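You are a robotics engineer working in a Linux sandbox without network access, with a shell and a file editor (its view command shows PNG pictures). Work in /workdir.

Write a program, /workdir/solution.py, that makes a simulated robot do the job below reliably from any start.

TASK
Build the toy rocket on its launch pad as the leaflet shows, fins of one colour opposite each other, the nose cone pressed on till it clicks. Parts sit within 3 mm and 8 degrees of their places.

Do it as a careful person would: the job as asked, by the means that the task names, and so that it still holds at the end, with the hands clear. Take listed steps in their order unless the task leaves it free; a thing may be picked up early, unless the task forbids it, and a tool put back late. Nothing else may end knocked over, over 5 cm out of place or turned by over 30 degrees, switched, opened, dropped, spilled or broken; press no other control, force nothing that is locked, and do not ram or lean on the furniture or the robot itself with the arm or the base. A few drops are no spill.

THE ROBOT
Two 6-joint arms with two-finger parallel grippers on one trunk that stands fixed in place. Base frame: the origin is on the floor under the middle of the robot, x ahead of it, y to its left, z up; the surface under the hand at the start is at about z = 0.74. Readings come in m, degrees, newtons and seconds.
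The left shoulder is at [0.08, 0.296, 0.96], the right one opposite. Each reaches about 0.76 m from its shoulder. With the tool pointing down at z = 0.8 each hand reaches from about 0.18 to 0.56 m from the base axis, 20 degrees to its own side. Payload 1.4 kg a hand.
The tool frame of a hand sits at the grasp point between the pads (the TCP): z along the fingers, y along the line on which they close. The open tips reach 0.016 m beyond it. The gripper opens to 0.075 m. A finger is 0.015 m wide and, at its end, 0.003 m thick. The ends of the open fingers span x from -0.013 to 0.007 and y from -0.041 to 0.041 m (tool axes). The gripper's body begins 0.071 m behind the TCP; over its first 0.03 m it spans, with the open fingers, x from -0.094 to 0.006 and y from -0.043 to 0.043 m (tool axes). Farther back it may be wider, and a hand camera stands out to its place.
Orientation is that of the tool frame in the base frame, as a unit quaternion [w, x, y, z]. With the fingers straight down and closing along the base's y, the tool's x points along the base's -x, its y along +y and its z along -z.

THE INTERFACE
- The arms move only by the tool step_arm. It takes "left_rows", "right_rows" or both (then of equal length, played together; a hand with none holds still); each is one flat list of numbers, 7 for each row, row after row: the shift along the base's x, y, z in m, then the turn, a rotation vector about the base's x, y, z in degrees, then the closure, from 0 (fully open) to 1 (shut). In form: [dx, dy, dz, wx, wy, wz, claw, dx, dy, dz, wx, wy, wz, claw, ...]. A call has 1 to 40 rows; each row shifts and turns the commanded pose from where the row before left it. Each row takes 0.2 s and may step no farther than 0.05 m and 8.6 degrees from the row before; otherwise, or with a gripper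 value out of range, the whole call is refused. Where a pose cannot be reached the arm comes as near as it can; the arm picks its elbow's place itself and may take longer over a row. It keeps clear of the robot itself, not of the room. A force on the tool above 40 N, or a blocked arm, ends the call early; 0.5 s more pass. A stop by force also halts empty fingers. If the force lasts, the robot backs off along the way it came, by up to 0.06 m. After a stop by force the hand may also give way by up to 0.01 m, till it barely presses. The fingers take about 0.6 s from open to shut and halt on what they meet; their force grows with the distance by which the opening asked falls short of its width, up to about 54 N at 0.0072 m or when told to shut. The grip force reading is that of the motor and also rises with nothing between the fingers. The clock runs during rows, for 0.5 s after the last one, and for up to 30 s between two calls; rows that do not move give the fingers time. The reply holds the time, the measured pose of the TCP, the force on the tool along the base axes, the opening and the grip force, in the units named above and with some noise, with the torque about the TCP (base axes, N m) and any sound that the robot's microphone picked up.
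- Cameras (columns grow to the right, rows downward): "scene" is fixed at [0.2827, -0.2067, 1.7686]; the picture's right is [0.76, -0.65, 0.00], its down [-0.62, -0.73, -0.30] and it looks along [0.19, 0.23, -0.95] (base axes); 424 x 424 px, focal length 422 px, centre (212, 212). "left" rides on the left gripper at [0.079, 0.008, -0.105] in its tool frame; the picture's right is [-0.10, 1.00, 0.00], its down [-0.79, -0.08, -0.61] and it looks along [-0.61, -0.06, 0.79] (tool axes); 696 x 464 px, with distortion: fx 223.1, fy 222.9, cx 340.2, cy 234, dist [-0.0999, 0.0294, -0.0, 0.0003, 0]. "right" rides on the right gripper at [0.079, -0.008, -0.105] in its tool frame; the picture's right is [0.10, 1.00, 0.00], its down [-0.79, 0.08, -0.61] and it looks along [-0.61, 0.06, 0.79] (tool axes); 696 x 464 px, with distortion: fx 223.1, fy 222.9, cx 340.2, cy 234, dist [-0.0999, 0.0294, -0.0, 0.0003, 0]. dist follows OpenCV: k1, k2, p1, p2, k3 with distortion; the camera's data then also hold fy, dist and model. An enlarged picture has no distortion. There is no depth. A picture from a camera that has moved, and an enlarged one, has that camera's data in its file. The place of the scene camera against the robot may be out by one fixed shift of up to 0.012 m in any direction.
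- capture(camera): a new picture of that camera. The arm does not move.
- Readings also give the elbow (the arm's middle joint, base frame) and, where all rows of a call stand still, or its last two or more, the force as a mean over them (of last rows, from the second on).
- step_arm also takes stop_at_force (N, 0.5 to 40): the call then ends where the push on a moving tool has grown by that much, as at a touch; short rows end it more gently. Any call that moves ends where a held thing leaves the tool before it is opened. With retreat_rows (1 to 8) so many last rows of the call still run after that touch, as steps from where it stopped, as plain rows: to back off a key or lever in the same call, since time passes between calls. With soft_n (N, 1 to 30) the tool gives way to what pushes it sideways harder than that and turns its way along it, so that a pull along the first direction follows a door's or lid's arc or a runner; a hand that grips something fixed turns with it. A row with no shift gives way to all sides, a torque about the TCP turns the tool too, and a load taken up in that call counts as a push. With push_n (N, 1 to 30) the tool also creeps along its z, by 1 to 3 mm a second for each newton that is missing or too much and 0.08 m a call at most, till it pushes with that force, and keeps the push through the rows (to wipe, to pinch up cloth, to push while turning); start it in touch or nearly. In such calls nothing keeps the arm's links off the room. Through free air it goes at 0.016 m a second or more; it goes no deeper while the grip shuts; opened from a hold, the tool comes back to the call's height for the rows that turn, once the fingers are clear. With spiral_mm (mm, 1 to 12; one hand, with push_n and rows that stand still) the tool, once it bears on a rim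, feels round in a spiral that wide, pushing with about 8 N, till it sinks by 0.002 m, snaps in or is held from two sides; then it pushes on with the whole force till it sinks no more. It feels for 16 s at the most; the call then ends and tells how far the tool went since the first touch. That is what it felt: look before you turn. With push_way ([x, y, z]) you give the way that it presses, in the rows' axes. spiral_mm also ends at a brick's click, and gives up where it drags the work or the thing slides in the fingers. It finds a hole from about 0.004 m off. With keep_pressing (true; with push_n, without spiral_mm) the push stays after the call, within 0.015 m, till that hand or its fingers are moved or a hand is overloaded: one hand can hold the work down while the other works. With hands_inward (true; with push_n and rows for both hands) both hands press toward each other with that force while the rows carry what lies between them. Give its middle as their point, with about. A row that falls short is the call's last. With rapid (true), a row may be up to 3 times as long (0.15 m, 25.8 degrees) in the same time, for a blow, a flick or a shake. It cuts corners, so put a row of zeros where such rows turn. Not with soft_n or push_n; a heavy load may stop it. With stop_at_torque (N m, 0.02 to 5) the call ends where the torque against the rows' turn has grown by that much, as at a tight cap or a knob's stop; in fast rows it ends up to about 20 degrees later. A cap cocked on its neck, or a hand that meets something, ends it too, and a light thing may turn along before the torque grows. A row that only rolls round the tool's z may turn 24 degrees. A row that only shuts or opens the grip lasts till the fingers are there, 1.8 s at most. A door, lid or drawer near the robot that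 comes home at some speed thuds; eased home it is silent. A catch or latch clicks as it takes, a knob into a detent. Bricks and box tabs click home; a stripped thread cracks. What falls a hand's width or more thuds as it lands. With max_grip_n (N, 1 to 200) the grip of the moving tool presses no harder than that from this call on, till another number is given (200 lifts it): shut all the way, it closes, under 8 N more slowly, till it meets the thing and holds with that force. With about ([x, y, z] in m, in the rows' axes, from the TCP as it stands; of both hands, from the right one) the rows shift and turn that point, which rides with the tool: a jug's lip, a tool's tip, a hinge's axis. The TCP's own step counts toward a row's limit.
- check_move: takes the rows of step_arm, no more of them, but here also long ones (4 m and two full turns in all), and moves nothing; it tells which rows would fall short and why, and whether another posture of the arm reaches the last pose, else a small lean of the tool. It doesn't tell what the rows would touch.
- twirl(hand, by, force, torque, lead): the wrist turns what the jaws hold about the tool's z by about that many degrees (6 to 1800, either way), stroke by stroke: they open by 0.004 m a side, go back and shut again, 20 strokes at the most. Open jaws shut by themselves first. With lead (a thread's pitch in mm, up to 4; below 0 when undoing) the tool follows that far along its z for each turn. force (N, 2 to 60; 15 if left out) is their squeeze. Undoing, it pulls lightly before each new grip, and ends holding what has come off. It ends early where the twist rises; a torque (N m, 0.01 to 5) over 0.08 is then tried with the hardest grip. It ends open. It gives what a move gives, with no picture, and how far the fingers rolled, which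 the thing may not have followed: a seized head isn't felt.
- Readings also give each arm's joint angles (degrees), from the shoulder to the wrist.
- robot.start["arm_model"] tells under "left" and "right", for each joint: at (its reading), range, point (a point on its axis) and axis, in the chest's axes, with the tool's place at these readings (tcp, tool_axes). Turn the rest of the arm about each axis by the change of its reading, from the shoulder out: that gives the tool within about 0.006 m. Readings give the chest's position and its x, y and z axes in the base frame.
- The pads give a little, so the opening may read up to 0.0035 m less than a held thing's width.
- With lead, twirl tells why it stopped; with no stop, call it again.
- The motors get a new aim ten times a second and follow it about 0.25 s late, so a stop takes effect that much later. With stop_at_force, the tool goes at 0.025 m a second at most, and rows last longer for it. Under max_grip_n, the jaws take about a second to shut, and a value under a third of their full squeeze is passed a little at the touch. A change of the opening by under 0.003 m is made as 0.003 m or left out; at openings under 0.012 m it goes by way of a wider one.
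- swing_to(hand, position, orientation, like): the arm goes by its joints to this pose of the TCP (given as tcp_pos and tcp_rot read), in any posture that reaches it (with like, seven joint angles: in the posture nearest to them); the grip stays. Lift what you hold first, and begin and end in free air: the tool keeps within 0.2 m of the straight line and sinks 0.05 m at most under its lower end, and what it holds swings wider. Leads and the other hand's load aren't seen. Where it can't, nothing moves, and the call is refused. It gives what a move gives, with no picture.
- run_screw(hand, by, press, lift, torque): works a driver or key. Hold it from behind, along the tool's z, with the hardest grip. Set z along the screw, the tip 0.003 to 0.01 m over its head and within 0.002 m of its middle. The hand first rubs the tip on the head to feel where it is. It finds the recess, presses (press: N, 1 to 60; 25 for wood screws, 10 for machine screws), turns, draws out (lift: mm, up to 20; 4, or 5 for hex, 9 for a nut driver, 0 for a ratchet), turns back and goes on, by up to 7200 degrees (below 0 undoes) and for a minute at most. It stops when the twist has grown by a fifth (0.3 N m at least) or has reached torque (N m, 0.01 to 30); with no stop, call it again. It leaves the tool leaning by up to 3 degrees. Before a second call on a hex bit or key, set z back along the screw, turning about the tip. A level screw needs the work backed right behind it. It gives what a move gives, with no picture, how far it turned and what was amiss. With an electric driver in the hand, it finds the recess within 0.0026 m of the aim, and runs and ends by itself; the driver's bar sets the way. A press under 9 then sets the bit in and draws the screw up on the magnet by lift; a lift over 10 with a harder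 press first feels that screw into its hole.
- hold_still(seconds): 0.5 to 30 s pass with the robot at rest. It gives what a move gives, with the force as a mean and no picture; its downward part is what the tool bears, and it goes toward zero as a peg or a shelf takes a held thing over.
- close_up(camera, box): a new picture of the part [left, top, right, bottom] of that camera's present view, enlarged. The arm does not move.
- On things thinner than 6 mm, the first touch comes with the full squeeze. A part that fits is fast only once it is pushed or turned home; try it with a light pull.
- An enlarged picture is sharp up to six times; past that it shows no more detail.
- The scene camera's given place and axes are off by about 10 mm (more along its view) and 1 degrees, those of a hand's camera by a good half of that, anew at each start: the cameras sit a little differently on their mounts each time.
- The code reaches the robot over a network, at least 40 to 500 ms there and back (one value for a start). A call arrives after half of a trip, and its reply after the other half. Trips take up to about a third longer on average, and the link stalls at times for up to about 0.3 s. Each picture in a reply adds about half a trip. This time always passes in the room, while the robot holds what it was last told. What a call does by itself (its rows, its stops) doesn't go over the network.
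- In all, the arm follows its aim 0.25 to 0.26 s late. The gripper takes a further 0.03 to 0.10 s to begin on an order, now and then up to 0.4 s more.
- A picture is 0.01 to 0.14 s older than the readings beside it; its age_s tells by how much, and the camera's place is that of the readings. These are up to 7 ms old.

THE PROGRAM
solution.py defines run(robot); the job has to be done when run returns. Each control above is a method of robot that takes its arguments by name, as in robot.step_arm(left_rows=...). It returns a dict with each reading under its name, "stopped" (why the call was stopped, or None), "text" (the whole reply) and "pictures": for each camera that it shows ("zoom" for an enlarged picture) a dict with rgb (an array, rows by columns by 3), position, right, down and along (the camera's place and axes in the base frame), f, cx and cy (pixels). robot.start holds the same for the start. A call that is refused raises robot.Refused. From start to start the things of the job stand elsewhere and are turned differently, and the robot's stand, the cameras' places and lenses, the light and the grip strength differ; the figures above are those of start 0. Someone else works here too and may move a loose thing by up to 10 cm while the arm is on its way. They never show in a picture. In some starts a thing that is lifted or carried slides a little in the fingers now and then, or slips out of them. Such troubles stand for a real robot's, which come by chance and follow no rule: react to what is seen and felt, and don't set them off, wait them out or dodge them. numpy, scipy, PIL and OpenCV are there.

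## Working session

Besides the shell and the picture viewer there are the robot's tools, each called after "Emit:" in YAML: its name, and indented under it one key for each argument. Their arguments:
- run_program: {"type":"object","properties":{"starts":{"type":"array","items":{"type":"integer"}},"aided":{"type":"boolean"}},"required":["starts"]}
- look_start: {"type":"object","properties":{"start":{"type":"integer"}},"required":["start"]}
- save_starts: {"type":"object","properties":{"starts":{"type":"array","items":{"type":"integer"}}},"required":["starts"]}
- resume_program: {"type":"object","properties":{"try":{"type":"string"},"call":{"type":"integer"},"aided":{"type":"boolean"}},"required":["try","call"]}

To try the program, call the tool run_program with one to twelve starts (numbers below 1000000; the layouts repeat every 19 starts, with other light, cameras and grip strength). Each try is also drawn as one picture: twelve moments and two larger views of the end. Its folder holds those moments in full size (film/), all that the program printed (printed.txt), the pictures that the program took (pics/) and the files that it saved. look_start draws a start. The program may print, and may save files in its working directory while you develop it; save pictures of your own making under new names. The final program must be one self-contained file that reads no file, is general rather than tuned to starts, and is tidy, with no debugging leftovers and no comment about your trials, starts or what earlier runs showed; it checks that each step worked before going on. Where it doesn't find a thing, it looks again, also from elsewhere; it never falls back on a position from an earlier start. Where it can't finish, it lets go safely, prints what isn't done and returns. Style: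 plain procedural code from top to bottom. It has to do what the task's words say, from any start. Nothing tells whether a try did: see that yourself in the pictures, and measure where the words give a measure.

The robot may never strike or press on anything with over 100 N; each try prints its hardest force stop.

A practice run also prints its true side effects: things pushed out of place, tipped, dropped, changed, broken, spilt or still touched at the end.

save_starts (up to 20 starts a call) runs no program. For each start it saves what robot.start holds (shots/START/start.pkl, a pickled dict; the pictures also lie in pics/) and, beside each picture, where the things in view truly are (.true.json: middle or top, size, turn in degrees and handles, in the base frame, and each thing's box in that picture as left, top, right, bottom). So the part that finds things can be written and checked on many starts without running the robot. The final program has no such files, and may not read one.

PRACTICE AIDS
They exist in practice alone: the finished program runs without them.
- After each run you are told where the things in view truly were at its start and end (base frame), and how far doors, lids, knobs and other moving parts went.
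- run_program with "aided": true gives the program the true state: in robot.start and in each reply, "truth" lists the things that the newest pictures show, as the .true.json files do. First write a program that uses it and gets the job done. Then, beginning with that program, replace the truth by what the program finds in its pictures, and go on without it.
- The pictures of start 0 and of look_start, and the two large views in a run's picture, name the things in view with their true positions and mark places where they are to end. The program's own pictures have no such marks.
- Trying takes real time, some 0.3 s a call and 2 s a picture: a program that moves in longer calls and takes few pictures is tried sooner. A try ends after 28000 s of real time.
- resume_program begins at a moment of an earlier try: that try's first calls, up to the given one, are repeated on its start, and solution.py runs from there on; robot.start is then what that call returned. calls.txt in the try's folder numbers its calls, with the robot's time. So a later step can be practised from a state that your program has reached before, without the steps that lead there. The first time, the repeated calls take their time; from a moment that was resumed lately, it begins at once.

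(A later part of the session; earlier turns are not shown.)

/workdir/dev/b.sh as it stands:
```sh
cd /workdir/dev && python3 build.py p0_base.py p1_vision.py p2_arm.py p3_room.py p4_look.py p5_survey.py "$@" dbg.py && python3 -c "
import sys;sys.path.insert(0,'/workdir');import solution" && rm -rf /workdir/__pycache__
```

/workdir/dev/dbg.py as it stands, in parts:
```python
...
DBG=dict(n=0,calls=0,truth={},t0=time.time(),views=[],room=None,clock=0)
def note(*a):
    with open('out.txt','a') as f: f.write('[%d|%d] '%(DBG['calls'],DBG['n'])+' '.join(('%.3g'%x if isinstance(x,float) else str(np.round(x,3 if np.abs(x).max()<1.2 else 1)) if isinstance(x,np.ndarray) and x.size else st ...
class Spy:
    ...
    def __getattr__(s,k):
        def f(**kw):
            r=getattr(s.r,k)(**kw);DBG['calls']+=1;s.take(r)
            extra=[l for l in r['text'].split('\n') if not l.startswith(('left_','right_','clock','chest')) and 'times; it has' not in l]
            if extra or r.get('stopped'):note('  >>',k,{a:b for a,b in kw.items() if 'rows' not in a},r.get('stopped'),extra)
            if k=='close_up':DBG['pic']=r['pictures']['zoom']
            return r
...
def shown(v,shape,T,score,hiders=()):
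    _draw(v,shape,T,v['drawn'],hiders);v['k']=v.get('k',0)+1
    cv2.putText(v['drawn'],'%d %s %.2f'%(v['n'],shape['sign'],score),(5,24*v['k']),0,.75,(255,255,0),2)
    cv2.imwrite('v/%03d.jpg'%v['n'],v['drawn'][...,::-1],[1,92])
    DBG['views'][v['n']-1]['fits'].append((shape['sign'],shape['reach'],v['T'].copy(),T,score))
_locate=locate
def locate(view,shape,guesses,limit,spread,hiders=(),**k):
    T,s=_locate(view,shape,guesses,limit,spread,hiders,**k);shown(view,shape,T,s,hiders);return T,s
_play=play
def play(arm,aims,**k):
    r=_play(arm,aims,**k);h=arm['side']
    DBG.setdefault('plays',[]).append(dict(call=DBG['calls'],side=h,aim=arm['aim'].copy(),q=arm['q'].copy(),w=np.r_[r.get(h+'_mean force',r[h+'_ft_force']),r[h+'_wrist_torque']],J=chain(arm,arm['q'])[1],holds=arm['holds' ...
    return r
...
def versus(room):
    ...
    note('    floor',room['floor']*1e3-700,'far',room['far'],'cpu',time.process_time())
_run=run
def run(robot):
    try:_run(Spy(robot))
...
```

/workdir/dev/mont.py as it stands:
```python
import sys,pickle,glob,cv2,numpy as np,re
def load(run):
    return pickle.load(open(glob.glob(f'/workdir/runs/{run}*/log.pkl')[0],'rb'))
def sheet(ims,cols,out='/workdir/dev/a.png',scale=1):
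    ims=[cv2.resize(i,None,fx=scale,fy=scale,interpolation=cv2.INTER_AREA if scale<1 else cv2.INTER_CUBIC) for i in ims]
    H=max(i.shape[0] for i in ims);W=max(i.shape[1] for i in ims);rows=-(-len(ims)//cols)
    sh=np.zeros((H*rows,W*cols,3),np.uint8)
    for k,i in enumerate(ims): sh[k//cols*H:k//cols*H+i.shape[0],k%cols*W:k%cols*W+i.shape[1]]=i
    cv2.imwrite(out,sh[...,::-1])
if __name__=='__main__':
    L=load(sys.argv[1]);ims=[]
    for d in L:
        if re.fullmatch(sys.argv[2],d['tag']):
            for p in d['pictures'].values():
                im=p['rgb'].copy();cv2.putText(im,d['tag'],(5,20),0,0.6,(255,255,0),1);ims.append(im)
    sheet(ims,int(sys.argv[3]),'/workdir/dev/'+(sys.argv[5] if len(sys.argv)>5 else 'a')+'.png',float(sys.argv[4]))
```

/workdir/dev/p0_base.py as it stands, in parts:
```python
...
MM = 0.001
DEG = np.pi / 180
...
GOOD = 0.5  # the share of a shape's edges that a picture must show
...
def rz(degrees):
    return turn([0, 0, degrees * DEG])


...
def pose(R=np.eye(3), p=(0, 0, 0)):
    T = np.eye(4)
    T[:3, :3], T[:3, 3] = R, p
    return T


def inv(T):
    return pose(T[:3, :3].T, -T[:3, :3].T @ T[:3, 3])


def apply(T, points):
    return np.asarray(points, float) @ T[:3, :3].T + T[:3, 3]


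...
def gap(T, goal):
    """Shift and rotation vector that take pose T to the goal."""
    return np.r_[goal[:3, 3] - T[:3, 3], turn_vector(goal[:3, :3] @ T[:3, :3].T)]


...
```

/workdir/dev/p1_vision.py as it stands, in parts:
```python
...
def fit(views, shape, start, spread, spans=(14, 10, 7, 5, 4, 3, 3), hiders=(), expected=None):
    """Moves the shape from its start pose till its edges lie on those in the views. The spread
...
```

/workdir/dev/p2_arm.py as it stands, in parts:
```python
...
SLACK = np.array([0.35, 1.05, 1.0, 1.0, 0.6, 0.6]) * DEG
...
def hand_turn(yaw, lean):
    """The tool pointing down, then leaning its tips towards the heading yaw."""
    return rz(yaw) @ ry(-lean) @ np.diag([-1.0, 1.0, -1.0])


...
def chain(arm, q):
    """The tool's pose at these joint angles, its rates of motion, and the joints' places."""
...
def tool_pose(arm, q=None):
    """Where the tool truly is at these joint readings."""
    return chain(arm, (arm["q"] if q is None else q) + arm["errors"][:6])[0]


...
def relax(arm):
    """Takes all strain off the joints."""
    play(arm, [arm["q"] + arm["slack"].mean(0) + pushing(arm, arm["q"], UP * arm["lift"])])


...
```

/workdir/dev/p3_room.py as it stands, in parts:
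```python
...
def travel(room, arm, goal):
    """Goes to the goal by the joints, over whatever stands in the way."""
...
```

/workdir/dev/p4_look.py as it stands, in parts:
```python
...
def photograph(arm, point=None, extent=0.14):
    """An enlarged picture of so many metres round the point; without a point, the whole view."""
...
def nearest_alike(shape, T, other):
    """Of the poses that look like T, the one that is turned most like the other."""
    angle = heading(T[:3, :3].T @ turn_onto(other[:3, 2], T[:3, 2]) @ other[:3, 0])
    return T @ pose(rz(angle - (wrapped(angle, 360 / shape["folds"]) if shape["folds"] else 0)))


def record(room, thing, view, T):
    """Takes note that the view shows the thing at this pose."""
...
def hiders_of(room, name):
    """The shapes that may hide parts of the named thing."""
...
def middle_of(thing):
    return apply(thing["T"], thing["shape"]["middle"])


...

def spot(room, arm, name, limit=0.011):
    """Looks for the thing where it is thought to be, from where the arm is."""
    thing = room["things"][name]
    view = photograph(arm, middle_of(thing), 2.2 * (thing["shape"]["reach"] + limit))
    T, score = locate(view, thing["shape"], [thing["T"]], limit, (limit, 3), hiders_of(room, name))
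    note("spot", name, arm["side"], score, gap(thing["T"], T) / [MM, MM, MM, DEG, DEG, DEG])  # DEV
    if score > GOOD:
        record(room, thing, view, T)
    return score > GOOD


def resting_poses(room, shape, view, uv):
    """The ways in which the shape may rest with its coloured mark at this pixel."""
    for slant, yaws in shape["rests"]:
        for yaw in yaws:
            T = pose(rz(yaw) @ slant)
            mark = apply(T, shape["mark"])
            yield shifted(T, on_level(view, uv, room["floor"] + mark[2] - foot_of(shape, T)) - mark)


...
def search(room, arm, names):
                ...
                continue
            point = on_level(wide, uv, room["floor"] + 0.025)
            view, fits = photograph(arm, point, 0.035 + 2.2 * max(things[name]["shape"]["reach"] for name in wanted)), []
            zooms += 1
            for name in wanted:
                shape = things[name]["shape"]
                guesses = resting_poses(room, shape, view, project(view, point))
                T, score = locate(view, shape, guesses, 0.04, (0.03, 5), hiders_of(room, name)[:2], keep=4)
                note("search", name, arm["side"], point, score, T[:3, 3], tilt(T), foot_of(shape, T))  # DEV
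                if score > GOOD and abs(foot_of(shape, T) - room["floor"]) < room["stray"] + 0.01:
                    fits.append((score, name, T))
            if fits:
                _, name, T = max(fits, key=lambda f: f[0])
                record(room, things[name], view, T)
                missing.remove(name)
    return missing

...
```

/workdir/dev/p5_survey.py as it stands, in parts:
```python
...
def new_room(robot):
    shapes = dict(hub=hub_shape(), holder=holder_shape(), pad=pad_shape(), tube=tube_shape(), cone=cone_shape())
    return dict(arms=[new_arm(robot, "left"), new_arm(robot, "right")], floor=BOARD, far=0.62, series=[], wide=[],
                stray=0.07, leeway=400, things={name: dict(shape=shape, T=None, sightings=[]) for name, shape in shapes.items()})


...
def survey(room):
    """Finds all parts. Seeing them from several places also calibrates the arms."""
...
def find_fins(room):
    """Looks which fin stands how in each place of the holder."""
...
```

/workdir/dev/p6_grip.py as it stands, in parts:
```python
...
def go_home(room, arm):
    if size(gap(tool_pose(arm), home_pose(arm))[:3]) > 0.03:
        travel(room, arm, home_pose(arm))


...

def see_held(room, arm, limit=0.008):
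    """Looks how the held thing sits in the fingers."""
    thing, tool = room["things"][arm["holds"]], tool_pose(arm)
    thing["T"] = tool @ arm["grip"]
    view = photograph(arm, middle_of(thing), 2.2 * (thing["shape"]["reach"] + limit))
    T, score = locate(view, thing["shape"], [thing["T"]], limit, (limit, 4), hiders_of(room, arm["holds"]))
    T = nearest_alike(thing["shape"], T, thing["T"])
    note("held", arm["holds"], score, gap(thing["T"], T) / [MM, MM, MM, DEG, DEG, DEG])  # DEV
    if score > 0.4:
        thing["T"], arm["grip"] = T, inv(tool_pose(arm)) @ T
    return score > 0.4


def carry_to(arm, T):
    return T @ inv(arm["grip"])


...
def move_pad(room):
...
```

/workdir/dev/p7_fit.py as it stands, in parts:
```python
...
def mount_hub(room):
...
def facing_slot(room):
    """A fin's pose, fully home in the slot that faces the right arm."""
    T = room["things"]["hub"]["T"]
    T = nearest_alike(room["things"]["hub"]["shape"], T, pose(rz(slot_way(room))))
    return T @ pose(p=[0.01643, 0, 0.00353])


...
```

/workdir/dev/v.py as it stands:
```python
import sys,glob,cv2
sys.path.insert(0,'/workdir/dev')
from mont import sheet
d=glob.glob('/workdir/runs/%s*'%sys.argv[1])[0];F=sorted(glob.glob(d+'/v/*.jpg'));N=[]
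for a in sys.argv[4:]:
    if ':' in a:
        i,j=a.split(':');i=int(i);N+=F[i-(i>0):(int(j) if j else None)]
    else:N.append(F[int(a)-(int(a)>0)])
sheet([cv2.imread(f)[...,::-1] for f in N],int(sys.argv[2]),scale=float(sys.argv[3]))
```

View /workdir/dev/a.png

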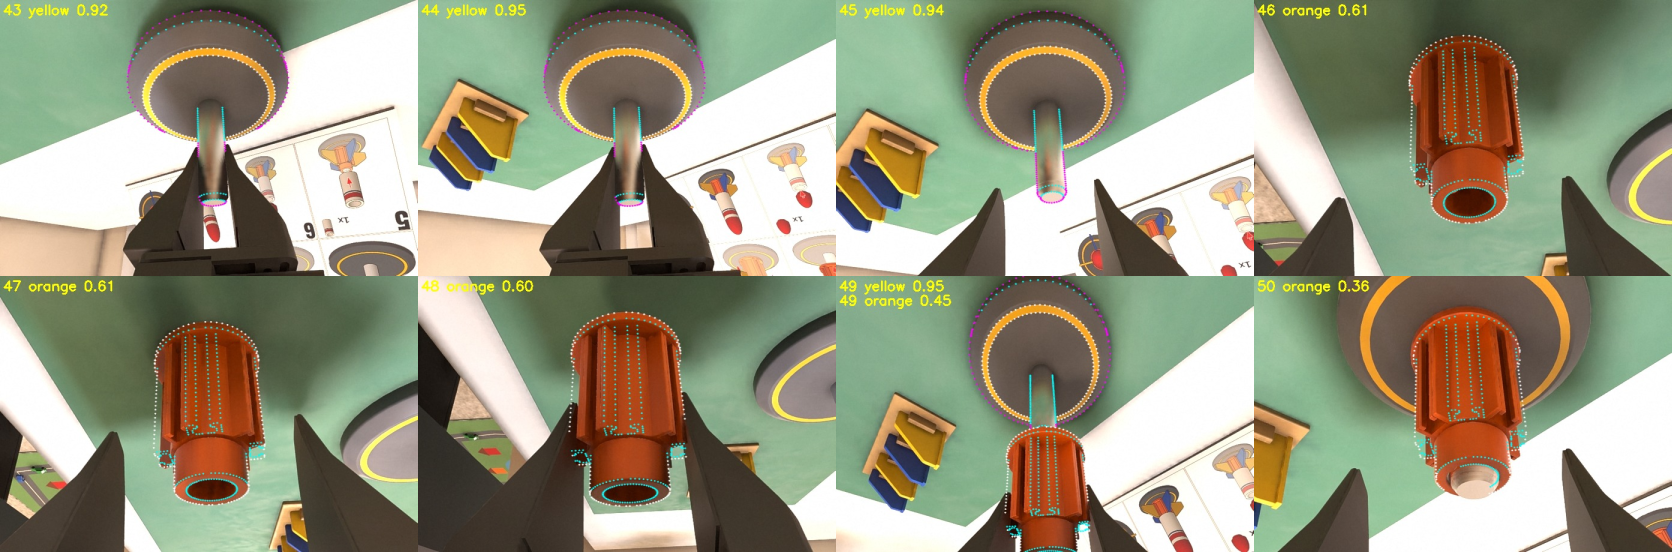

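```bash
cd /workdir && head -5 runs/010_start0/calls.txt | cut -c1-200; tail -22 runs/010_start0/calls.txt | cut -c1-160; grep -v "joints allow\|head pan" runs/010_start0/out.txt | tail -42 | head -30 | cut -c1-200; grep "joints allow" runs/010_start0/out.txt | head -1 | cut -c1-900
```

```text
1 2.6 s step_arm
2 5.5 s step_arm
3 9.3 s step_arm
4 9.4 s close_up
5 9.6 s close_up
120 161.4 s step_arm
121 161.4 s close_up
122 164.6 s step_arm
123 167.6 s step_arm
124 171.6 s step_arm
125 171.7 s close_up
126 172.0 s close_up
127 173.6 s step_arm
128 174.6 s step_arm
129 175.6 s step_arm
130 176.6 s step_arm
131 177.6 s step_arm
132 178.6 s step_arm
133 178.7 s close_up
134 179.0 s close_up
135 180.7 s step_arm
136 181.6 s step_arm
137 181.7 s close_up
138 182.0 s close_up
139 200.7 s step_arm
140 200.8 s close_up
141 200.9 s close_up
[108|55]     blue fin 2 [ 0.43  -0.176  0.774] err [ 2.5  5.8 -1.2] tilt 1.82 0 yaw -180 178 n 0
[108|55]     left [ 0.1  0.1  0.6  0.5  2.6 -0.3] [ 1.7 -0.1 -0.8] [ 0.005 -0.45   0.081] slack [-0.361 -1.064 -0.88  -1.072 -0.821 -0.678  0.395  1.072  0.832  0.569  0.678  0.6  ]
[108|55]     right [ 1.7 -0.4 -0.5 -0.2  1.9 -2.2] [ 0.267 -0.026 -0.075] [-0.55   1.018 -0.096] slack [-0.2 -0.9 -1.4 -0.7 -0.5 -0.6  0.4  1.1  0.9  0.8  0.6  0.7]
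[108|55]     floor 45.5 far 0.59710246 cpu 16.1
[108|55] travel left [0.29 0.36 1.02] routes [16.3] 12.6
[110|55] travel right [ 0.396 -0.065  0.829] routes [34.6] 20
[112|56] spot yellow fin 1 right 0.874 [ 1.8 -0.5  4.7 -0.2  2.   0.4]
[114|57] spot yellow fin 1 right 0.893 [ 0.5 -2.5 -0.3 -0.1  1.6 -0.1]
[117|57] at grip yellow fin 1 [ 0.658 -0.62   0.759]
[119|57] width 3.2 33.3
[121|58] held yellow fin 1 0.731 [-1.6  1.4  2.1  0.  -1.6  0.1]
[121|58] travel right [0.43  0.036 0.851] routes [2.6] 2.06
[123|58] look from left 0.667
[123|58] travel left [0.369 0.133 0.916] routes [28.7] 20
[125|59]   seat hub left 0.855 [-1.9 -3.  -2.2  0.   0.  -0.7]
[126|60]   seat hub right 0.482 [-0.4  6.4  7.1  0.6 -0.2  0.9]
[126|60]   part 0.484 [ 0.1  0.6  0.8  1.3 -1.3  0.3]
[126|60] off [-1.6  1.9  8.5  0.1  0.9 -0.1]
[132|60] off [-1.4 -0.3  5.6 -0.   0.3 -0.1]
[133|61]   seat hub left 0.788 [-1.8 -1.9  0.1 -0.4  0.2 -0.4]
[134|62]   seat hub right 0.906 [ 2.2  1.4  3.3  0.3 -0.1  0.5]
[134|62]   part 0.697 [ 0.523 -0.349 -1.03  -0.038 -0.408 -0.779]
[134|62] seen [-0.74 -0.49  0.18  0.24  0.49 -0.76]
[136|62] off [-0.2 -0.7  4.1 -0.  -0.   0.1]
[137|63]   seat hub left 0.791 [-1.9 -1.5 -1.9 -0.2  0.2 -0.5]
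[138|64]   seat hub right 0.913 [ 3.  -0.4  1.9  0.2 -0.2  0.3]
[138|64]   part 0.762 [ 0.015 -0.056  0.039 -0.013 -0.017 -0.036]
[138|64] seen [ 0.3 -2.9  3.2 -0.  -0.2  0.4]
[139|64] off [-3.8 -2.2 -0.8 -0.2  2.5 -0.5] 201 [-5.8, -4.1, 8.1]
[141|66]     hub [0.461 0.06  0.793] err [-1.   5.3 -3.3] tilt 0.564 0 yaw 42.4 -139 n 7
[1|0]   >> step_arm {} None ["right joints allow a turn about the tool's z of: [140.0, -110.0]"]
```

```bash
cd /workdir && python3 dev/v.py 010_start0 2 1.2 -8:-5; ls runs/010_start0/v | tail -1
```

```text
066.jpg
```

View /workdir/dev/a.png

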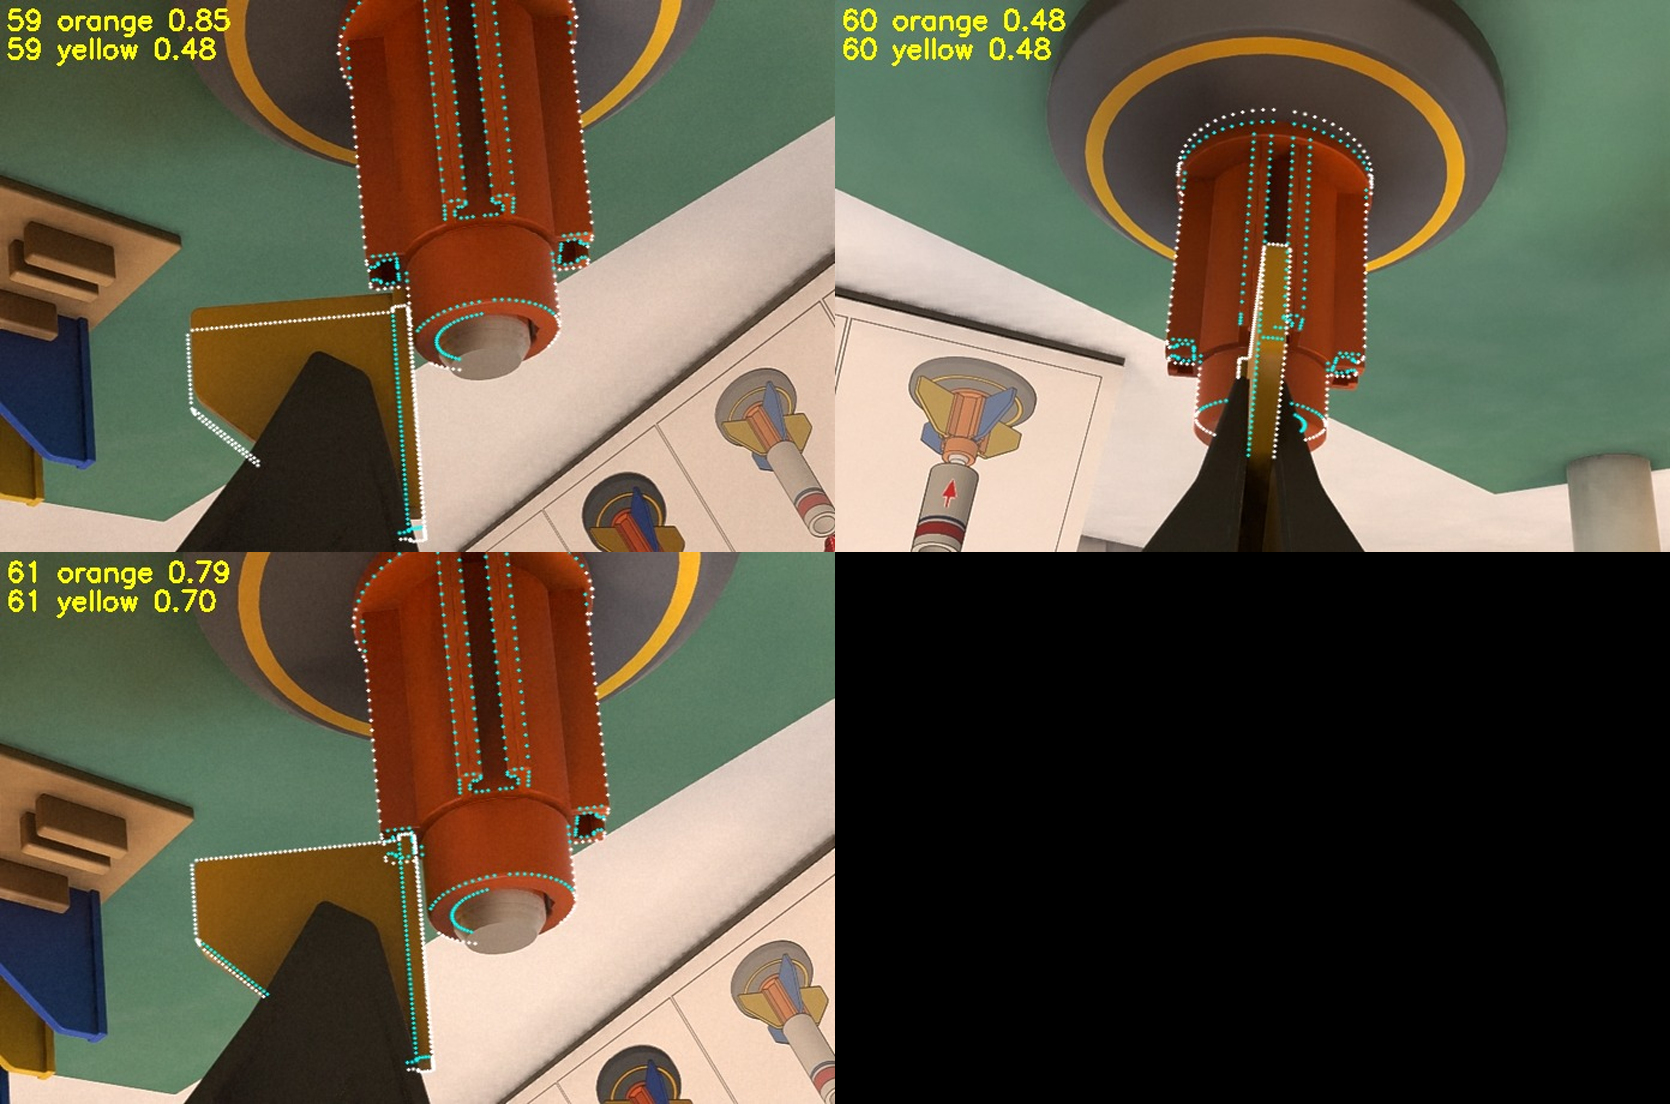

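```bash
cd /workdir && python3 dev/v.py 010_start0 2 1.2 61:64; python3 - <<'E'
import pickle,numpy as np
np.set_printoptions(precision=2,suppress=True,linewidth=200)
d=pickle.load(open('/workdir/runs/010_start0/dbg.pkl','rb'))
for p in d['plays'][-14:]:
    print(p['call'],p['side'],np.degrees(p['q']),np.degrees(p['aim']-p['q']),p['w'])
E
```

```text
118 right [ 33.81  35.26 108.6   10.91 105.72  34.52] [ 0.06  0.13 -0.31  0.11  0.07  0.07] [ 0.1  -1.    1.2   0.01  0.01 -0.01]
119 right [ 33.86  35.23 108.62  10.93 105.73  34.54] [ 0.01  0.16 -0.34  0.09  0.05  0.05] [-0.56 -0.28  0.13 -0.02  0.01  0.03]
120 right [ 33.86  31.96 106.51  16.39 105.73  34.5 ] [ 0.06 -1.55 -1.18  1.11  0.07  0.11] [ 0.5   0.1  -1.8   0.02 -0.03  0.01]
122 right [40.52 36.29 91.03 20.81 88.19  2.47] [ 0.34  1.16 -1.35  1.08 -0.58 -1.01] [-1.6  -2.    0.    0.02 -0.04 -0.07]
123 left [-16.87 -20.15 112.08  62.71  80.78 -14.59] [-0.27 -0.77  0.53  0.59  0.3   0.31] [ 0.95 -0.08  0.32 -0.02 -0.03  0.01]
124 left [ 22.07  -6.24 133.36   9.79  69.81 -18.28] [ 0.49  0.88  0.87 -1.22 -0.81 -0.5 ] [0.4  1.1  1.9  0.04 0.04 0.05]
127 right [40.77 36.9  90.59 21.38 88.21  2.5 ] [ 0.3   1.41 -1.62  1.31 -0.09  0.64] [-2.2  -2.5  -0.2   0.01 -0.01  0.01]
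128 right [40.71 37.1  90.19 21.69 87.82  2.39] [ 0.11  1.21 -1.23  1.   -0.34  0.12] [-2.9  -2.2  -0.2   0.03 -0.06  0.  ]
129 right [40.71 37.01 90.34 21.64 88.01  2.44] [ 0.04  0.21  0.8   0.19  0.64 -0.03] [1.   1.5  4.4  0.   0.02 0.04]
130 right [40.68 36.99 90.32 21.65 87.93  2.43] [ 0.08  0.14 -0.28  0.14  0.13  0.02] [ 0.5  -0.5   0.5  -0.01 -0.02 -0.01]
131 right [40.75 37.01 90.27 21.65 88.02  2.51] [-0.03  0.1  -0.25  0.14 -0.03 -0.07] [ 0.1  -0.4  -0.8   0.01 -0.04  0.03]
132 right [40.75 37.02 90.23 21.69 88.02  2.51] [ 0.05  0.12 -0.27  0.1   0.05  0.01] [-1.   -0.4  -0.8   0.02  0.    0.  ]
135 right [40.44 37.01 89.19 22.98 86.91  1.4 ] [-0.3  -0.96 -1.25  1.16 -0.27 -0.55] [-1.4  -1.   -1.    0.02 -0.04 -0.06]
136 right [40.49 37.   89.23 23.33 87.1   1.57] [ 0.    0.13 -0.32  0.89  0.7   0.76] [ 0.4   1.   -0.4   0.07 -0.03  0.02]
```

View /workdir/dev/a.png

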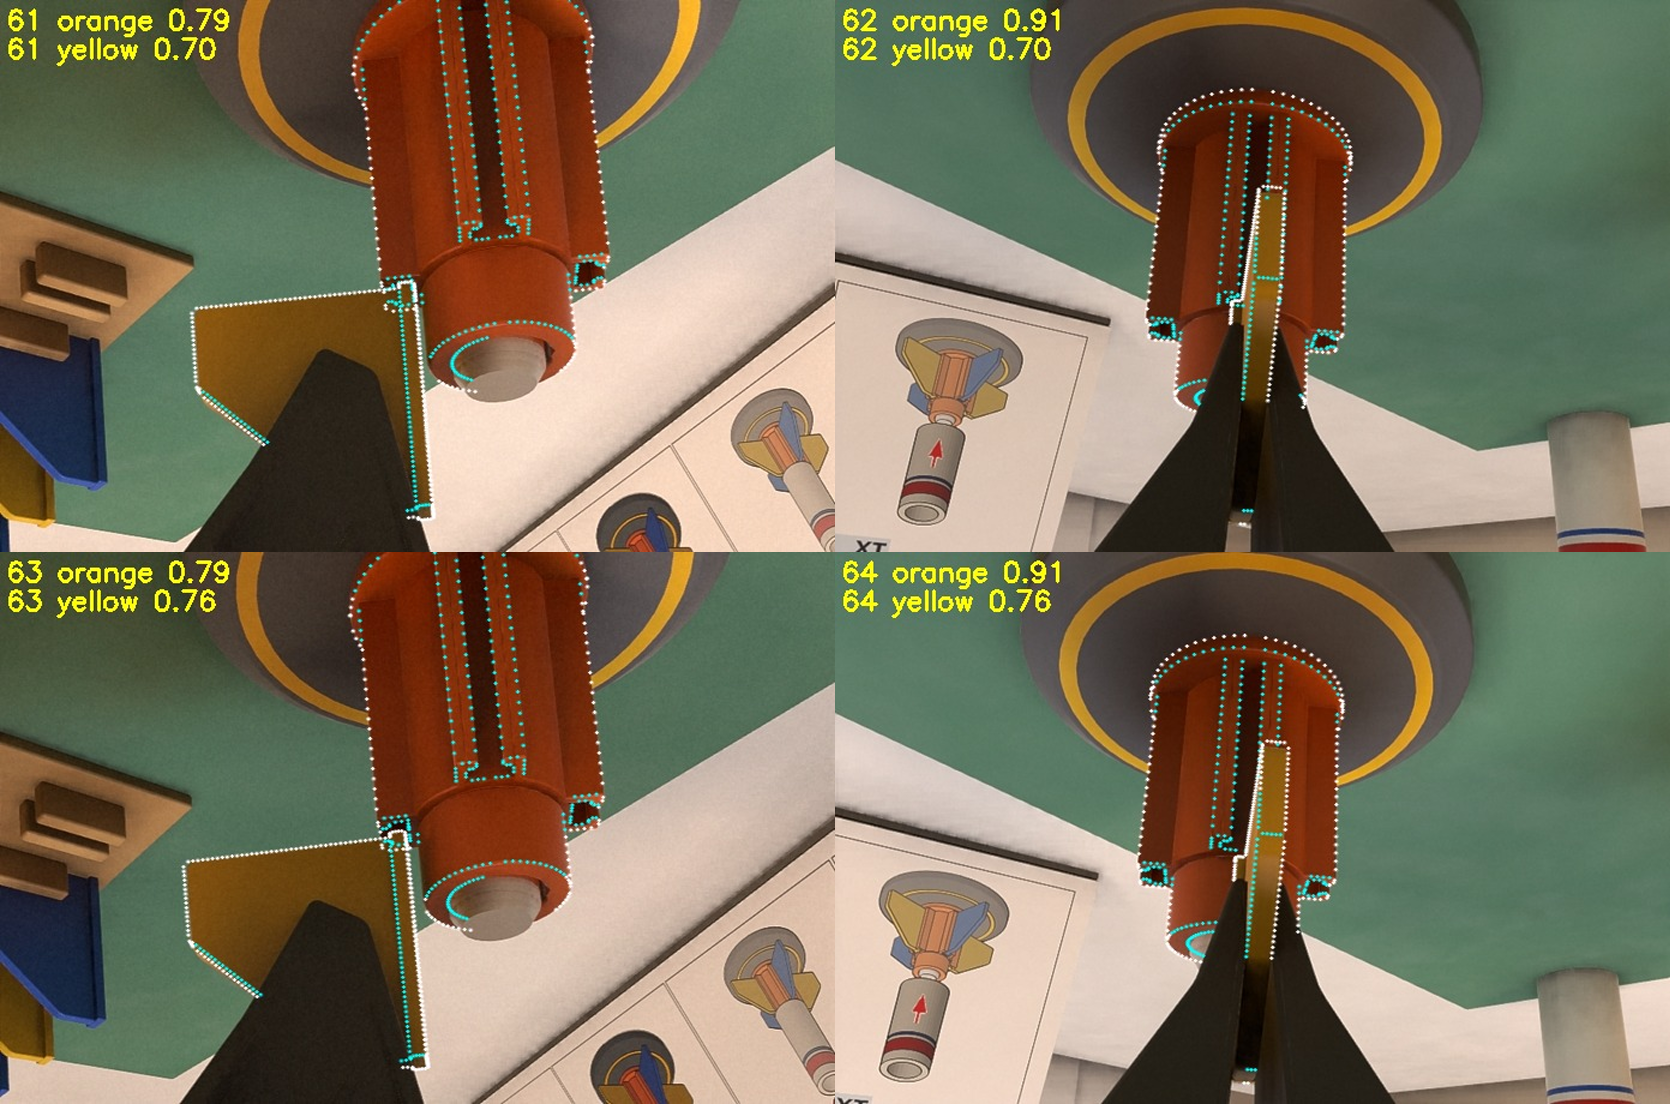

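```bash
cd /workdir/dev && python3 - <<'E'
import re
s=open('dbg.py').read()
s=s.replace("and 'times; it has' not in l]","and 'times; it has' not in l and 'joints allow' not in l and 'head pan' not in l]")
s=s.replace("_run=run\n",'''def checkpoint(room,tag):
    r=dict(room);r['wide']=[];robot=room['arms'][0]['robot']
    keep=[(a['reply'],a['lens']) for a in room['arms']]
    for a in room['arms']:
        a['robot']=None;a['reply']={k:v for k,v in a['reply'].items() if k!='pictures'}
    pickle.dump((r,DBG['calls'],DBG['n']),open('ck_%s.pkl'%tag,'wb'))
    for a in room['arms']:a['robot']=robot
    note('CHECKPOINT',tag,DBG['calls'])
def restore(robot,path):
    room,DBG['calls'],DBG['n0']=pickle.load(open('/workdir/runs/'+path,'rb'))
    for a in room['arms']:a['robot']=robot
    return room
_run=run
''')
open('dbg.py','w').write(s)
s=open('p4_look.py').read()
old=s[s.index("def spot("):s.index("def resting_poses")]
new='''def sight(room, view, name, guess, limit=0.012):
    """Where the view shows the named thing, near the guess, and how well."""
    shape, hiders, fits = room["things"][name]["shape"], hiders_of(room, name), []
    for angle in (0, 45, 15, -15, 30, -30) if shape["folds"] == 4 else (0,):
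        T, _ = locate(view, shape, [guess @ pose(rz(angle))], limit, (limit, 3), hiders)
        fits.append(fit([view], shape, T, (limit, 3), hiders=hiders))
        if fits[-1][1] > 0.8:
            break
    T, score = max(fits, key=lambda f: f[1])
    T = nearest_alike(shape, T, guess)
    shown(view, shape, T, score, hiders)  # DEV
    note("  sight", name, view["arm"]["side"], np.array([f[1] for f in fits]), gap(guess, T) / [MM, MM, MM, DEG, DEG, DEG])  # DEV
    return T, score


def spot(room, arm, name, limit=0.012):
    """Looks for the thing where it is thought to be, from where the arm is."""
    thing = room["things"][name]
    view = photograph(arm, middle_of(thing), 2.2 * (thing["shape"]["reach"] + limit))
    T, score = sight(room, view, name, thing["T"], limit)
    if score > GOOD:
        record(room, thing, view, T)
    return score > GOOD


'''
s=s.replace(old,new)
s=s.replace('''                note("search", name''','''                shown(view, shape, T, score)  # DEV
                note("search", name''')
open('p4_look.py','w').write(s)
s=open('dbg.py').read()
s=s.replace('''_locate=locate
def locate(view,shape,guesses,limit,spread,hiders=(),**k):
    T,s=_locate(view,shape,guesses,limit,spread,hiders,**k);shown(view,shape,T,s,hiders);return T,s
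''','')
open('dbg.py','w').write(s)
s=open('p6_grip.py').read()
old=s[s.index("def see_held("):s.index("def carry_to")]
new='''def see_held(room, arm, limit=0.008):
    """Looks how the held thing sits in the fingers."""
    thing = room["things"][arm["holds"]]
    thing["T"] = tool_pose(arm) @ arm["grip"]
    view = photograph(arm, middle_of(thing), 2.2 * (thing["shape"]["reach"] + limit))
    T, score = sight(room, view, arm["holds"], thing["T"], limit)
    if score > 0.4:
        thing["T"], arm["grip"] = T, inv(tool_pose(arm)) @ T
    return score > 0.4


'''
s=s.replace(old,new)
open('p6_grip.py','w').write(s)
E
cat > x4.py <<'E'
def run(robot):
    room=new_room(robot);survey(room);checkpoint(room,'survey');move_pad(room);mount_hub(room);find_fins(room);versus(room);checkpoint(room,'hub')
    helper,arm=room['arms'];hub=room['things']['hub']
    go_home(room,helper)
    grip=inv(pose(hand_turn(180, 35), [0.024, 0, 0.03]))
    travel(room,arm,facing_slot(room) @ pose(p=[0.02, 0, 0.046 + 0.025]) @ inv(grip))
    spot(room,arm,'hub');spot(room,arm,'hub');relax(arm);checkpoint(room,'hover')
    log=[];base=arm['aim'].copy()
    for j in (0,4,5,3,1,2):
        amp=SLACK[j]/DEG+1.2
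        seq=[amp,*np.linspace(amp,-amp,9)[1:],*np.linspace(-amp,amp,9)[1:]] if j in (0,4,5) else [amp,*np.linspace(amp,-amp,5)[1:],*np.linspace(-amp,amp,5)[1:]]
        for d in seq:
            a=base.copy();a[j]+=d*DEG
            play(arm,[a,a])
            v=photograph(arm,middle_of(hub),0.13)
            T,s=sight(room,v,'hub',hub['T'])
            log.append(dict(j=j,aim=a,q=arm['q'].copy(),T=T,s=s,J=chain(arm,arm['q'])[1],tool=tool_pose(arm),cam=v['T'],mid=apply(T,hub['shape']['middle'])))
        a=base.copy();a[j]-=SLACK[j];play(arm,[a,a]);play(arm,[base])
    pickle.dump(log,open('lash.pkl','wb'))
E
sh b.sh p6_grip.py p7_fit.py x4.py
```

```text
(no output)
```

Emit:
run_program:
  starts: [0]

```text
start 0: the program ran to its end; ended at 253 s after 275 calls; force stops 0; side effects: none; picture: runs/011_start0/film.png
truly, at the start (base frame, m): launch pad middle [0.506, 0.139, 0.791], turned -101.0 degrees; fin hub middle [0.334, 0.049, 0.782], turned 176.0 degrees; yellow rocket fin middle [0.432, -0.074, 0.775], turned 178.0 degrees; blue rocket fin middle [0.431, -0.11, 0.775], turned 178.0 degrees; yellow rocket fin middle [0.43, -0.146, 0.775], turned 178.0 degrees; blue rocket fin middle [0.428, -0.182, 0.775], turned 178.0 degrees; rocket body tube middle [0.505, 0.363, 0.796], turned -22.0 degrees; nose cone middle [0.331, 0.306, 0.769], turned -128.0 degrees; green project board middle [0.426, 0.062, 0.744], turned -92.0 degrees; fin holder middle [0.429, -0.128, 0.756], turned -92.0 degrees
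truly, at the end (base frame, m): launch pad middle [0.454, 0.053, 0.791], turned -118.0 degrees; fin hub middle [0.454, 0.054, 0.796], turned -139.0 degrees; yellow rocket fin middle [0.432, -0.074, 0.775], turned 178.0 degrees; blue rocket fin middle [0.431, -0.11, 0.775], turned 178.0 degrees; yellow rocket fin middle [0.43, -0.146, 0.775], turned 178.0 degrees; blue rocket fin middle [0.428, -0.182, 0.775], turned 178.0 degrees; rocket body tube middle [0.505, 0.363, 0.796], turned -22.0 degrees; nose cone middle [0.331, 0.306, 0.769], turned -128.0 degrees; green project board middle [0.426, 0.062, 0.744], turned -92.0 degrees; fin holder middle [0.429, -0.128, 0.756], turned -92.0 degrees; rocket leaflet middle [0.772, -0.054, 0.873], turned -73.0 degrees
```

```bash
cd /workdir && tail -3 runs/011_start0/out.txt | cut -c1-200; grep CHECK runs/011_start0/out.txt; cat > dev/l1.py <<'E'
import pickle,numpy as np,sys
np.set_printoptions(precision=2,suppress=True,linewidth=200)
L=pickle.load(open(sys.argv[1],'rb'))
last=None
for d in L:
    j=d['j']
    if j!=last: d0=d;print('joint',j,np.degrees(d['q']));last=j
    # apparent shift of the hub = -(true-read) * rate
    J=d['J'];rate=J[:3,j]+np.cross(J[3:,j],d['mid']-d['tool'][:3,3])
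    view=d['mid']-d['cam'][:3,3];view/=np.linalg.norm(view)
    P=np.eye(3)-0.9*np.outer(view,view)
    sh=d['mid']-d0['mid'];e=-(P@rate)@(P@sh)/((P@rate)@(P@rate))
    print('aim %.2f read %.2f true-read %.2f'%(np.degrees(d['aim'][j]-d0['q'][j]),np.degrees(d['q'][j]-d0['q'][j]),np.degrees(e)),'rest',(sh+e*rate)*1e3,'others',np.degrees(d['q']-d0['q']),'%.2f'%d['s'])
E
python3 dev/l1.py runs/011_start0/lash.pkl
```

```text
[271|130]   sight hub right [0.927] [ 1.  -1.3 -0.5 -0.   0.1 -0.1]
[273|131]   sight hub right [0.933] [ 1.1 -1.5 -0.6  0.1  0.1 -0.1]
[275|131] END 261 32.8
[50|40] CHECKPOINT survey 50
[102|51] CHECKPOINT hub 102
[107|53] CHECKPOINT hover 107
joint 0 [ 42.71  28.7  100.39  17.9   87.94   2.39]
aim 0.29 read 0.00 true-read 0.00 rest [0. 0. 0.] others [0. 0. 0. 0. 0. 0.] 0.94
aim -0.10 read -0.20 true-read 0.19 rest [-0.06 -0.06  0.06] others [-0.2  -0.03  0.03  0.02 -0.04 -0.03] 0.93
aim -0.49 read -0.34 true-read 0.33 rest [ 0.05  0.04 -0.03] others [-0.34  0.02 -0.02  0.03 -0.03 -0.01] 0.93
aim -0.88 read -0.63 true-read 0.32 rest [-0.07 -0.06 -0.07] others [-0.63 -0.01  0.03 -0.02 -0.02 -0.02] 0.94
aim -1.26 read -1.06 true-read 0.34 rest [0.01 0.01 0.02] others [-1.06  0.03 -0.05  0.03 -0.01 -0.02] 0.93
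aim -1.65 read -1.49 true-read 0.34 rest [-0.1  -0.09  0.17] others [-1.49  0.02 -0.05  0.05 -0.04 -0.05] 0.93
aim -2.04 read -1.76 true-read 0.34 rest [-0.01 -0.01  0.16] others [-1.76  0.06 -0.11  0.08 -0.02 -0.02] 0.93
aim -2.43 read -2.14 true-read 0.31 rest [-0.2  -0.19 -0.04] others [-2.14  0.06 -0.06  0.04 -0.02 -0.02] 0.93
aim -2.81 read -2.58 true-read 0.36 rest [-0.16 -0.15 -0.01] others [-2.58  0.07 -0.08  0.03  0.01 -0.03] 0.92
aim -2.43 read -2.43 true-read 0.20 rest [-0.29 -0.29 -0.11] others [-2.43  0.04 -0.02 -0.01  0.01 -0.02] 0.92
aim -2.04 read -2.27 true-read 0.05 rest [-0.13 -0.13  0.1 ] others [-2.27  0.06 -0.1   0.04  0.04 -0.  ] 0.93
aim -1.65 read -1.95 true-read 0.01 rest [-0.16 -0.16  0.06] others [-1.95  0.06 -0.08  0.05  0.03  0.  ] 0.94
aim -1.26 read -1.66 true-read 0.00 rest [-0.15 -0.15  0.08] others [-1.66  0.03 -0.05  0.03  0.02  0.  ] 0.94
aim -0.88 read -1.22 true-read -0.03 rest [-0.12 -0.12  0.08] others [-1.22  0.02 -0.03  0.01  0.01  0.  ] 0.94
aim -0.49 read -0.77 true-read -0.03 rest [-0.14 -0.13 -0.06] others [-0.77  0.02 -0.   -0.01  0.04  0.04] 0.95
aim -0.10 read -0.48 true-read -0.04 rest [-0.14 -0.13  0.27] others [-0.48 -0.01 -0.05  0.09  0.01  0.03] 0.95
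aim 0.29 read -0.02 true-read -0.02 rest [0.03 0.02 0.02] others [-0.02  0.04 -0.06  0.03 -0.02 -0.01] 0.94
joint 4 [ 41.46  28.77 100.32  17.9   89.14   2.37]
aim 0.74 read 0.00 true-read 0.00 rest [0. 0. 0.] others [0. 0. 0. 0. 0. 0.] 0.94
aim 0.29 read -0.07 true-read -0.04 rest [-0.07 -0.07 -0.01] others [-0.07  0.    0.    0.01 -0.07 -0.02] 0.93
aim -0.16 read -0.06 true-read 0.14 rest [-0.09 -0.08 -0.05] others [ 0.02 -0.01  0.01  0.01 -0.06  0.  ] 0.93
aim -0.61 read -0.15 true-read 0.34 rest [-0.3  -0.29  0.1 ] others [ 0.07 -0.07  0.07  0.02 -0.15  0.05] 0.94
aim -1.06 read -0.33 true-read 0.35 rest [-0.14 -0.13  0.03] others [ 0.06 -0.02 -0.    0.02 -0.33 -0.  ] 0.94
aim -1.51 read -0.93 true-read 0.29 rest [-0.11 -0.11  0.11] others [ 0.02 -0.02 -0.02  0.05 -0.93  0.03] 0.94
aim -1.96 read -1.49 true-read 0.21 rest [ 0.02  0.02 -0.01] others [-0.01  0.02 -0.07  0.04 -1.49  0.02] 0.93
aim -2.41 read -2.08 true-read 0.25 rest [-0.07 -0.07  0.2 ] others [ 0.   -0.02 -0.05  0.06 -2.08  0.05] 0.93
aim -2.86 read -2.23 true-read 0.42 rest [-0.03 -0.02 -0.25] others [ 0.07  0.02 -0.01 -0.01 -2.23  0.01] 0.95
aim -2.41 read -2.26 true-read 0.38 rest [-0.06 -0.05 -0.23] others [ 0.06  0.02 -0.01 -0.02 -2.26  0.01] 0.94
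aim -1.96 read -2.22 true-read 0.18 rest [-0.02 -0.01 -0.24] others [-0.01  0.04 -0.04 -0.01 -2.22  0.  ] 0.94
aim -1.51 read -2.04 true-read 0.15 rest [-0.04 -0.05  0.34] others [ 0.04 -0.02 -0.07  0.07 -2.04  0.03] 0.93
aim -1.06 read -1.98 true-read -0.01 rest [-0.05 -0.06  0.36] others [-0.03 -0.03 -0.06  0.06 -1.98  0.03] 0.93
aim -0.61 read -1.45 true-read -0.04 rest [-0.12 -0.11  0.03] others [-0.05 -0.01 -0.02  0.   -1.45 -0.02] 0.93
aim -0.16 read -0.90 true-read -0.03 rest [ 0.05  0.05 -0.03] others [-0.05  0.03 -0.05 -0.02 -0.9  -0.01] 0.93
aim 0.29 read -0.31 true-read 0.15 rest [-0.01 -0.02  0.24] others [ 0.04 -0.02 -0.05  0.01 -0.31 -0.01] 0.93
aim 0.74 read -0.24 true-read -0.09 rest [-0.12 -0.12  0.13] others [-0.07 -0.02 -0.03  0.   -0.24  0.  ] 0.93
joint 5 [ 41.42  28.78 100.25  17.92  88.06   3.53]
aim 0.72 read 0.00 true-read 0.00 rest [0. 0. 0.] others [0. 0. 0. 0. 0. 0.] 0.94
aim 0.27 read 0.00 true-read -0.32 rest [0.03 0.03 0.02] others [ 0.02 -0.01  0.01 -0.01  0.01  0.  ] 0.93
aim -0.18 read 0.00 true-read -0.35 rest [0.02 0.02 0.02] others [ 0.02 -0.    0.01 -0.01  0.01  0.  ] 0.94
aim -0.63 read -0.05 true-read -0.15 rest [ 0.02  0.01 -0.09] others [-0.01  0.01  0.   -0.01 -0.05 -0.05] 0.94
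aim -1.08 read -0.51 true-read -1.41 rest [0.14 0.15 0.07] others [ 0.07  0.02 -0.03  0.02 -0.02 -0.51] 0.94
aim -1.53 read -1.12 true-read -0.84 rest [ 0.04  0.03 -0.12] others [ 0.05  0.01  0.02 -0.02  0.01 -1.12] 0.93
aim -1.98 read -1.16 true-read -0.70 rest [ 0.03  0.02 -0.11] others [ 0.04  0.02  0.02 -0.01 -0.   -1.16] 0.93
aim -2.43 read -1.76 true-read 0.24 rest [-0.03 -0.02  0.11] others [-0.02 -0.01 -0.    0.04 -0.02 -1.76] 0.94
aim -2.88 read -2.24 true-read -0.76 rest [-0.03 -0.03  0.02] others [ 0.03  0.01  0.    0.03 -0.02 -2.24] 0.94
aim -2.43 read -2.22 true-read 0.61 rest [-0.05 -0.05  0.  ] others [-0.05  0.01 -0.01  0.03 -0.01 -2.22] 0.94
aim -1.98 read -2.20 true-read -1.49 rest [0.02 0.02 0.01] others [ 0.08  0.02 -0.02  0.04  0.01 -2.2 ] 0.94
aim -1.53 read -2.15 true-read -0.21 rest [-0.04 -0.04 -0.06] others [-0.02  0.03 -0.03  0.05 -0.03 -2.15] 0.94
aim -1.08 read -1.59 true-read 0.04 rest [-0.08 -0.06  0.19] others [-0.01 -0.03  0.01  0.04  0.01 -1.59] 0.94
aim -0.63 read -1.47 true-read -0.37 rest [-0.04 -0.01  0.3 ] others [ 0.   -0.03 -0.02  0.06 -0.01 -1.47] 0.94
aim -0.18 read -0.90 true-read -0.79 rest [ 0.03  0.03 -0.01] others [ 0.05  0.02 -0.02  0.01  0.04 -0.9 ] 0.94
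aim 0.27 read -0.31 true-read -0.19 rest [0.   0.02 0.16] others [-0.01 -0.   -0.03  0.03 -0.   -0.31] 0.94
aim 0.72 read -0.14 true-read -0.95 rest [0.01 0.01 0.03] others [ 0.02  0.01 -0.01  0.02 -0.02 -0.14] 0.93
joint 3 [ 41.37  28.78 100.3   18.85  88.04   2.38]
aim 1.22 read 0.00 true-read 0.00 rest [0. 0. 0.] others [0. 0. 0. 0. 0. 0.] 0.93
aim 0.12 read -0.02 true-read 0.05 rest [-0.2   0.14  0.04] others [ 0.04 -0.    0.   -0.02  0.03  0.01] 0.93
aim -0.98 read -0.06 true-read 0.07 rest [-0.53  0.43  0.08] others [ 0.07 -0.03  0.04 -0.06  0.01  0.04] 0.93
aim -2.08 read -0.93 true-read 0.11 rest [-0.09 -0.03  0.05] others [-0.   -0.    0.01 -0.93 -0.01  0.05] 0.93
aim -3.18 read -1.76 true-read 0.17 rest [-0.31  0.06  0.12] others [ 0.02 -0.01 -0.01 -1.76 -0.03  0.07] 0.94
aim -2.08 read -1.97 true-read 0.09 rest [-0.2   0.19  0.02] others [ 0.04  0.03 -0.04 -1.97  0.01  0.03] 0.93
aim -0.98 read -1.80 true-read 0.08 rest [-0.68  0.44  0.15] others [ 0.12 -0.02  0.   -1.8   0.06  0.02] 0.94
aim 0.12 read -0.56 true-read 0.08 rest [-0.3   0.08  0.11] others [ 0.02 -0.01 -0.01 -0.56 -0.   -0.01] 0.94
aim 1.22 read -0.03 true-read 0.08 rest [-0.49  0.21  0.14] others [ 0.04  0.01 -0.08 -0.03 -0.02  0.01] 0.93
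joint 1 [ 41.41  30.23 100.21  18.21  88.06   2.41]
aim 0.81 read 0.00 true-read 0.00 rest [0. 0. 0.] others [0. 0. 0. 0. 0. 0.] 0.94
aim -0.32 read -0.06 true-read 0.06 rest [-0.06  0.06  0.  ] others [ 0.01 -0.06  0.01 -0.01  0.01 -0.  ] 0.93
aim -1.44 read -0.19 true-read 0.14 rest [ 0.08 -0.53  0.15] others [-0.06 -0.19  0.03  0.03 -0.04 -0.  ] 0.93
aim -2.57 read -1.06 true-read 0.16 rest [-0.16 -0.12  0.11] others [ 0.01 -1.06  0.06 -0.04  0.02  0.01] 0.93
aim -3.69 read -2.14 true-read 0.16 rest [-0.07 -0.21  0.11] others [-0.02 -2.14 -0.02  0.   -0.02 -0.02] 0.94
aim -2.57 read -2.08 true-read 0.09 rest [ 0.19 -0.45  0.09] others [-0.07 -2.08 -0.03  0.01 -0.05 -0.02] 0.94
aim -1.44 read -2.07 true-read 0.05 rest [-0.25 -0.08  0.14] others [ 0.02 -2.07  0.   -0.02  0.01 -0.01] 0.94
aim -0.32 read -1.19 true-read 0.03 rest [ 0.41 -0.5   0.02] others [-0.1  -1.19 -0.07  0.01 -0.05 -0.04] 0.94
aim 0.81 read -0.44 true-read 0.02 rest [ 0.17 -0.24  0.02] others [-0.04 -0.44 -0.03  0.   -0.   -0.02] 0.94
joint 2 [ 41.51  29.53 102.15  18.13  88.1    2.37]
aim 0.28 read 0.00 true-read 0.00 rest [0. 0. 0.] others [0. 0. 0. 0. 0. 0.] 0.93
aim -0.82 read -0.06 true-read 0.03 rest [ 0.48 -0.58 -0.  ] others [-0.11  0.01 -0.06  0.04 -0.06 -0.  ] 0.93
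aim -1.92 read -0.84 true-read 0.03 rest [ 0.56 -0.69  0.  ] others [-0.1  -0.01 -0.84  0.   -0.05  0.02] 0.94
aim -3.02 read -1.74 true-read 0.06 rest [ 0.45 -0.62  0.03] others [-0.08 -0.01 -1.74 -0.01 -0.05  0.06] 0.94
aim -4.12 read -3.37 true-read 0.04 rest [ 0.5  -1.1   0.19] others [-0.1  -0.06 -3.37 -0.01 -0.05  0.06] 0.94
aim -3.02 read -3.35 true-read 0.02 rest [ 0.51 -1.16  0.21] others [-0.11 -0.07 -3.35 -0.02 -0.07  0.05] 0.94
aim -1.92 read -2.71 true-read 0.00 rest [ 1.06 -1.29  0.01] others [-0.17 -0.01 -2.71 -0.01 -0.05  0.01] 0.95
aim -0.82 read -1.70 true-read -0.00 rest [ 0.69 -0.98  0.05] others [-0.12 -0.03 -1.7   0.04 -0.02 -0.  ] 0.93
aim 0.28 read -0.64 true-read -0.02 rest [ 0.89 -1.14  0.02] others [-0.2  -0.05 -0.64  0.02 -0.1  -0.  ] 0.93
```

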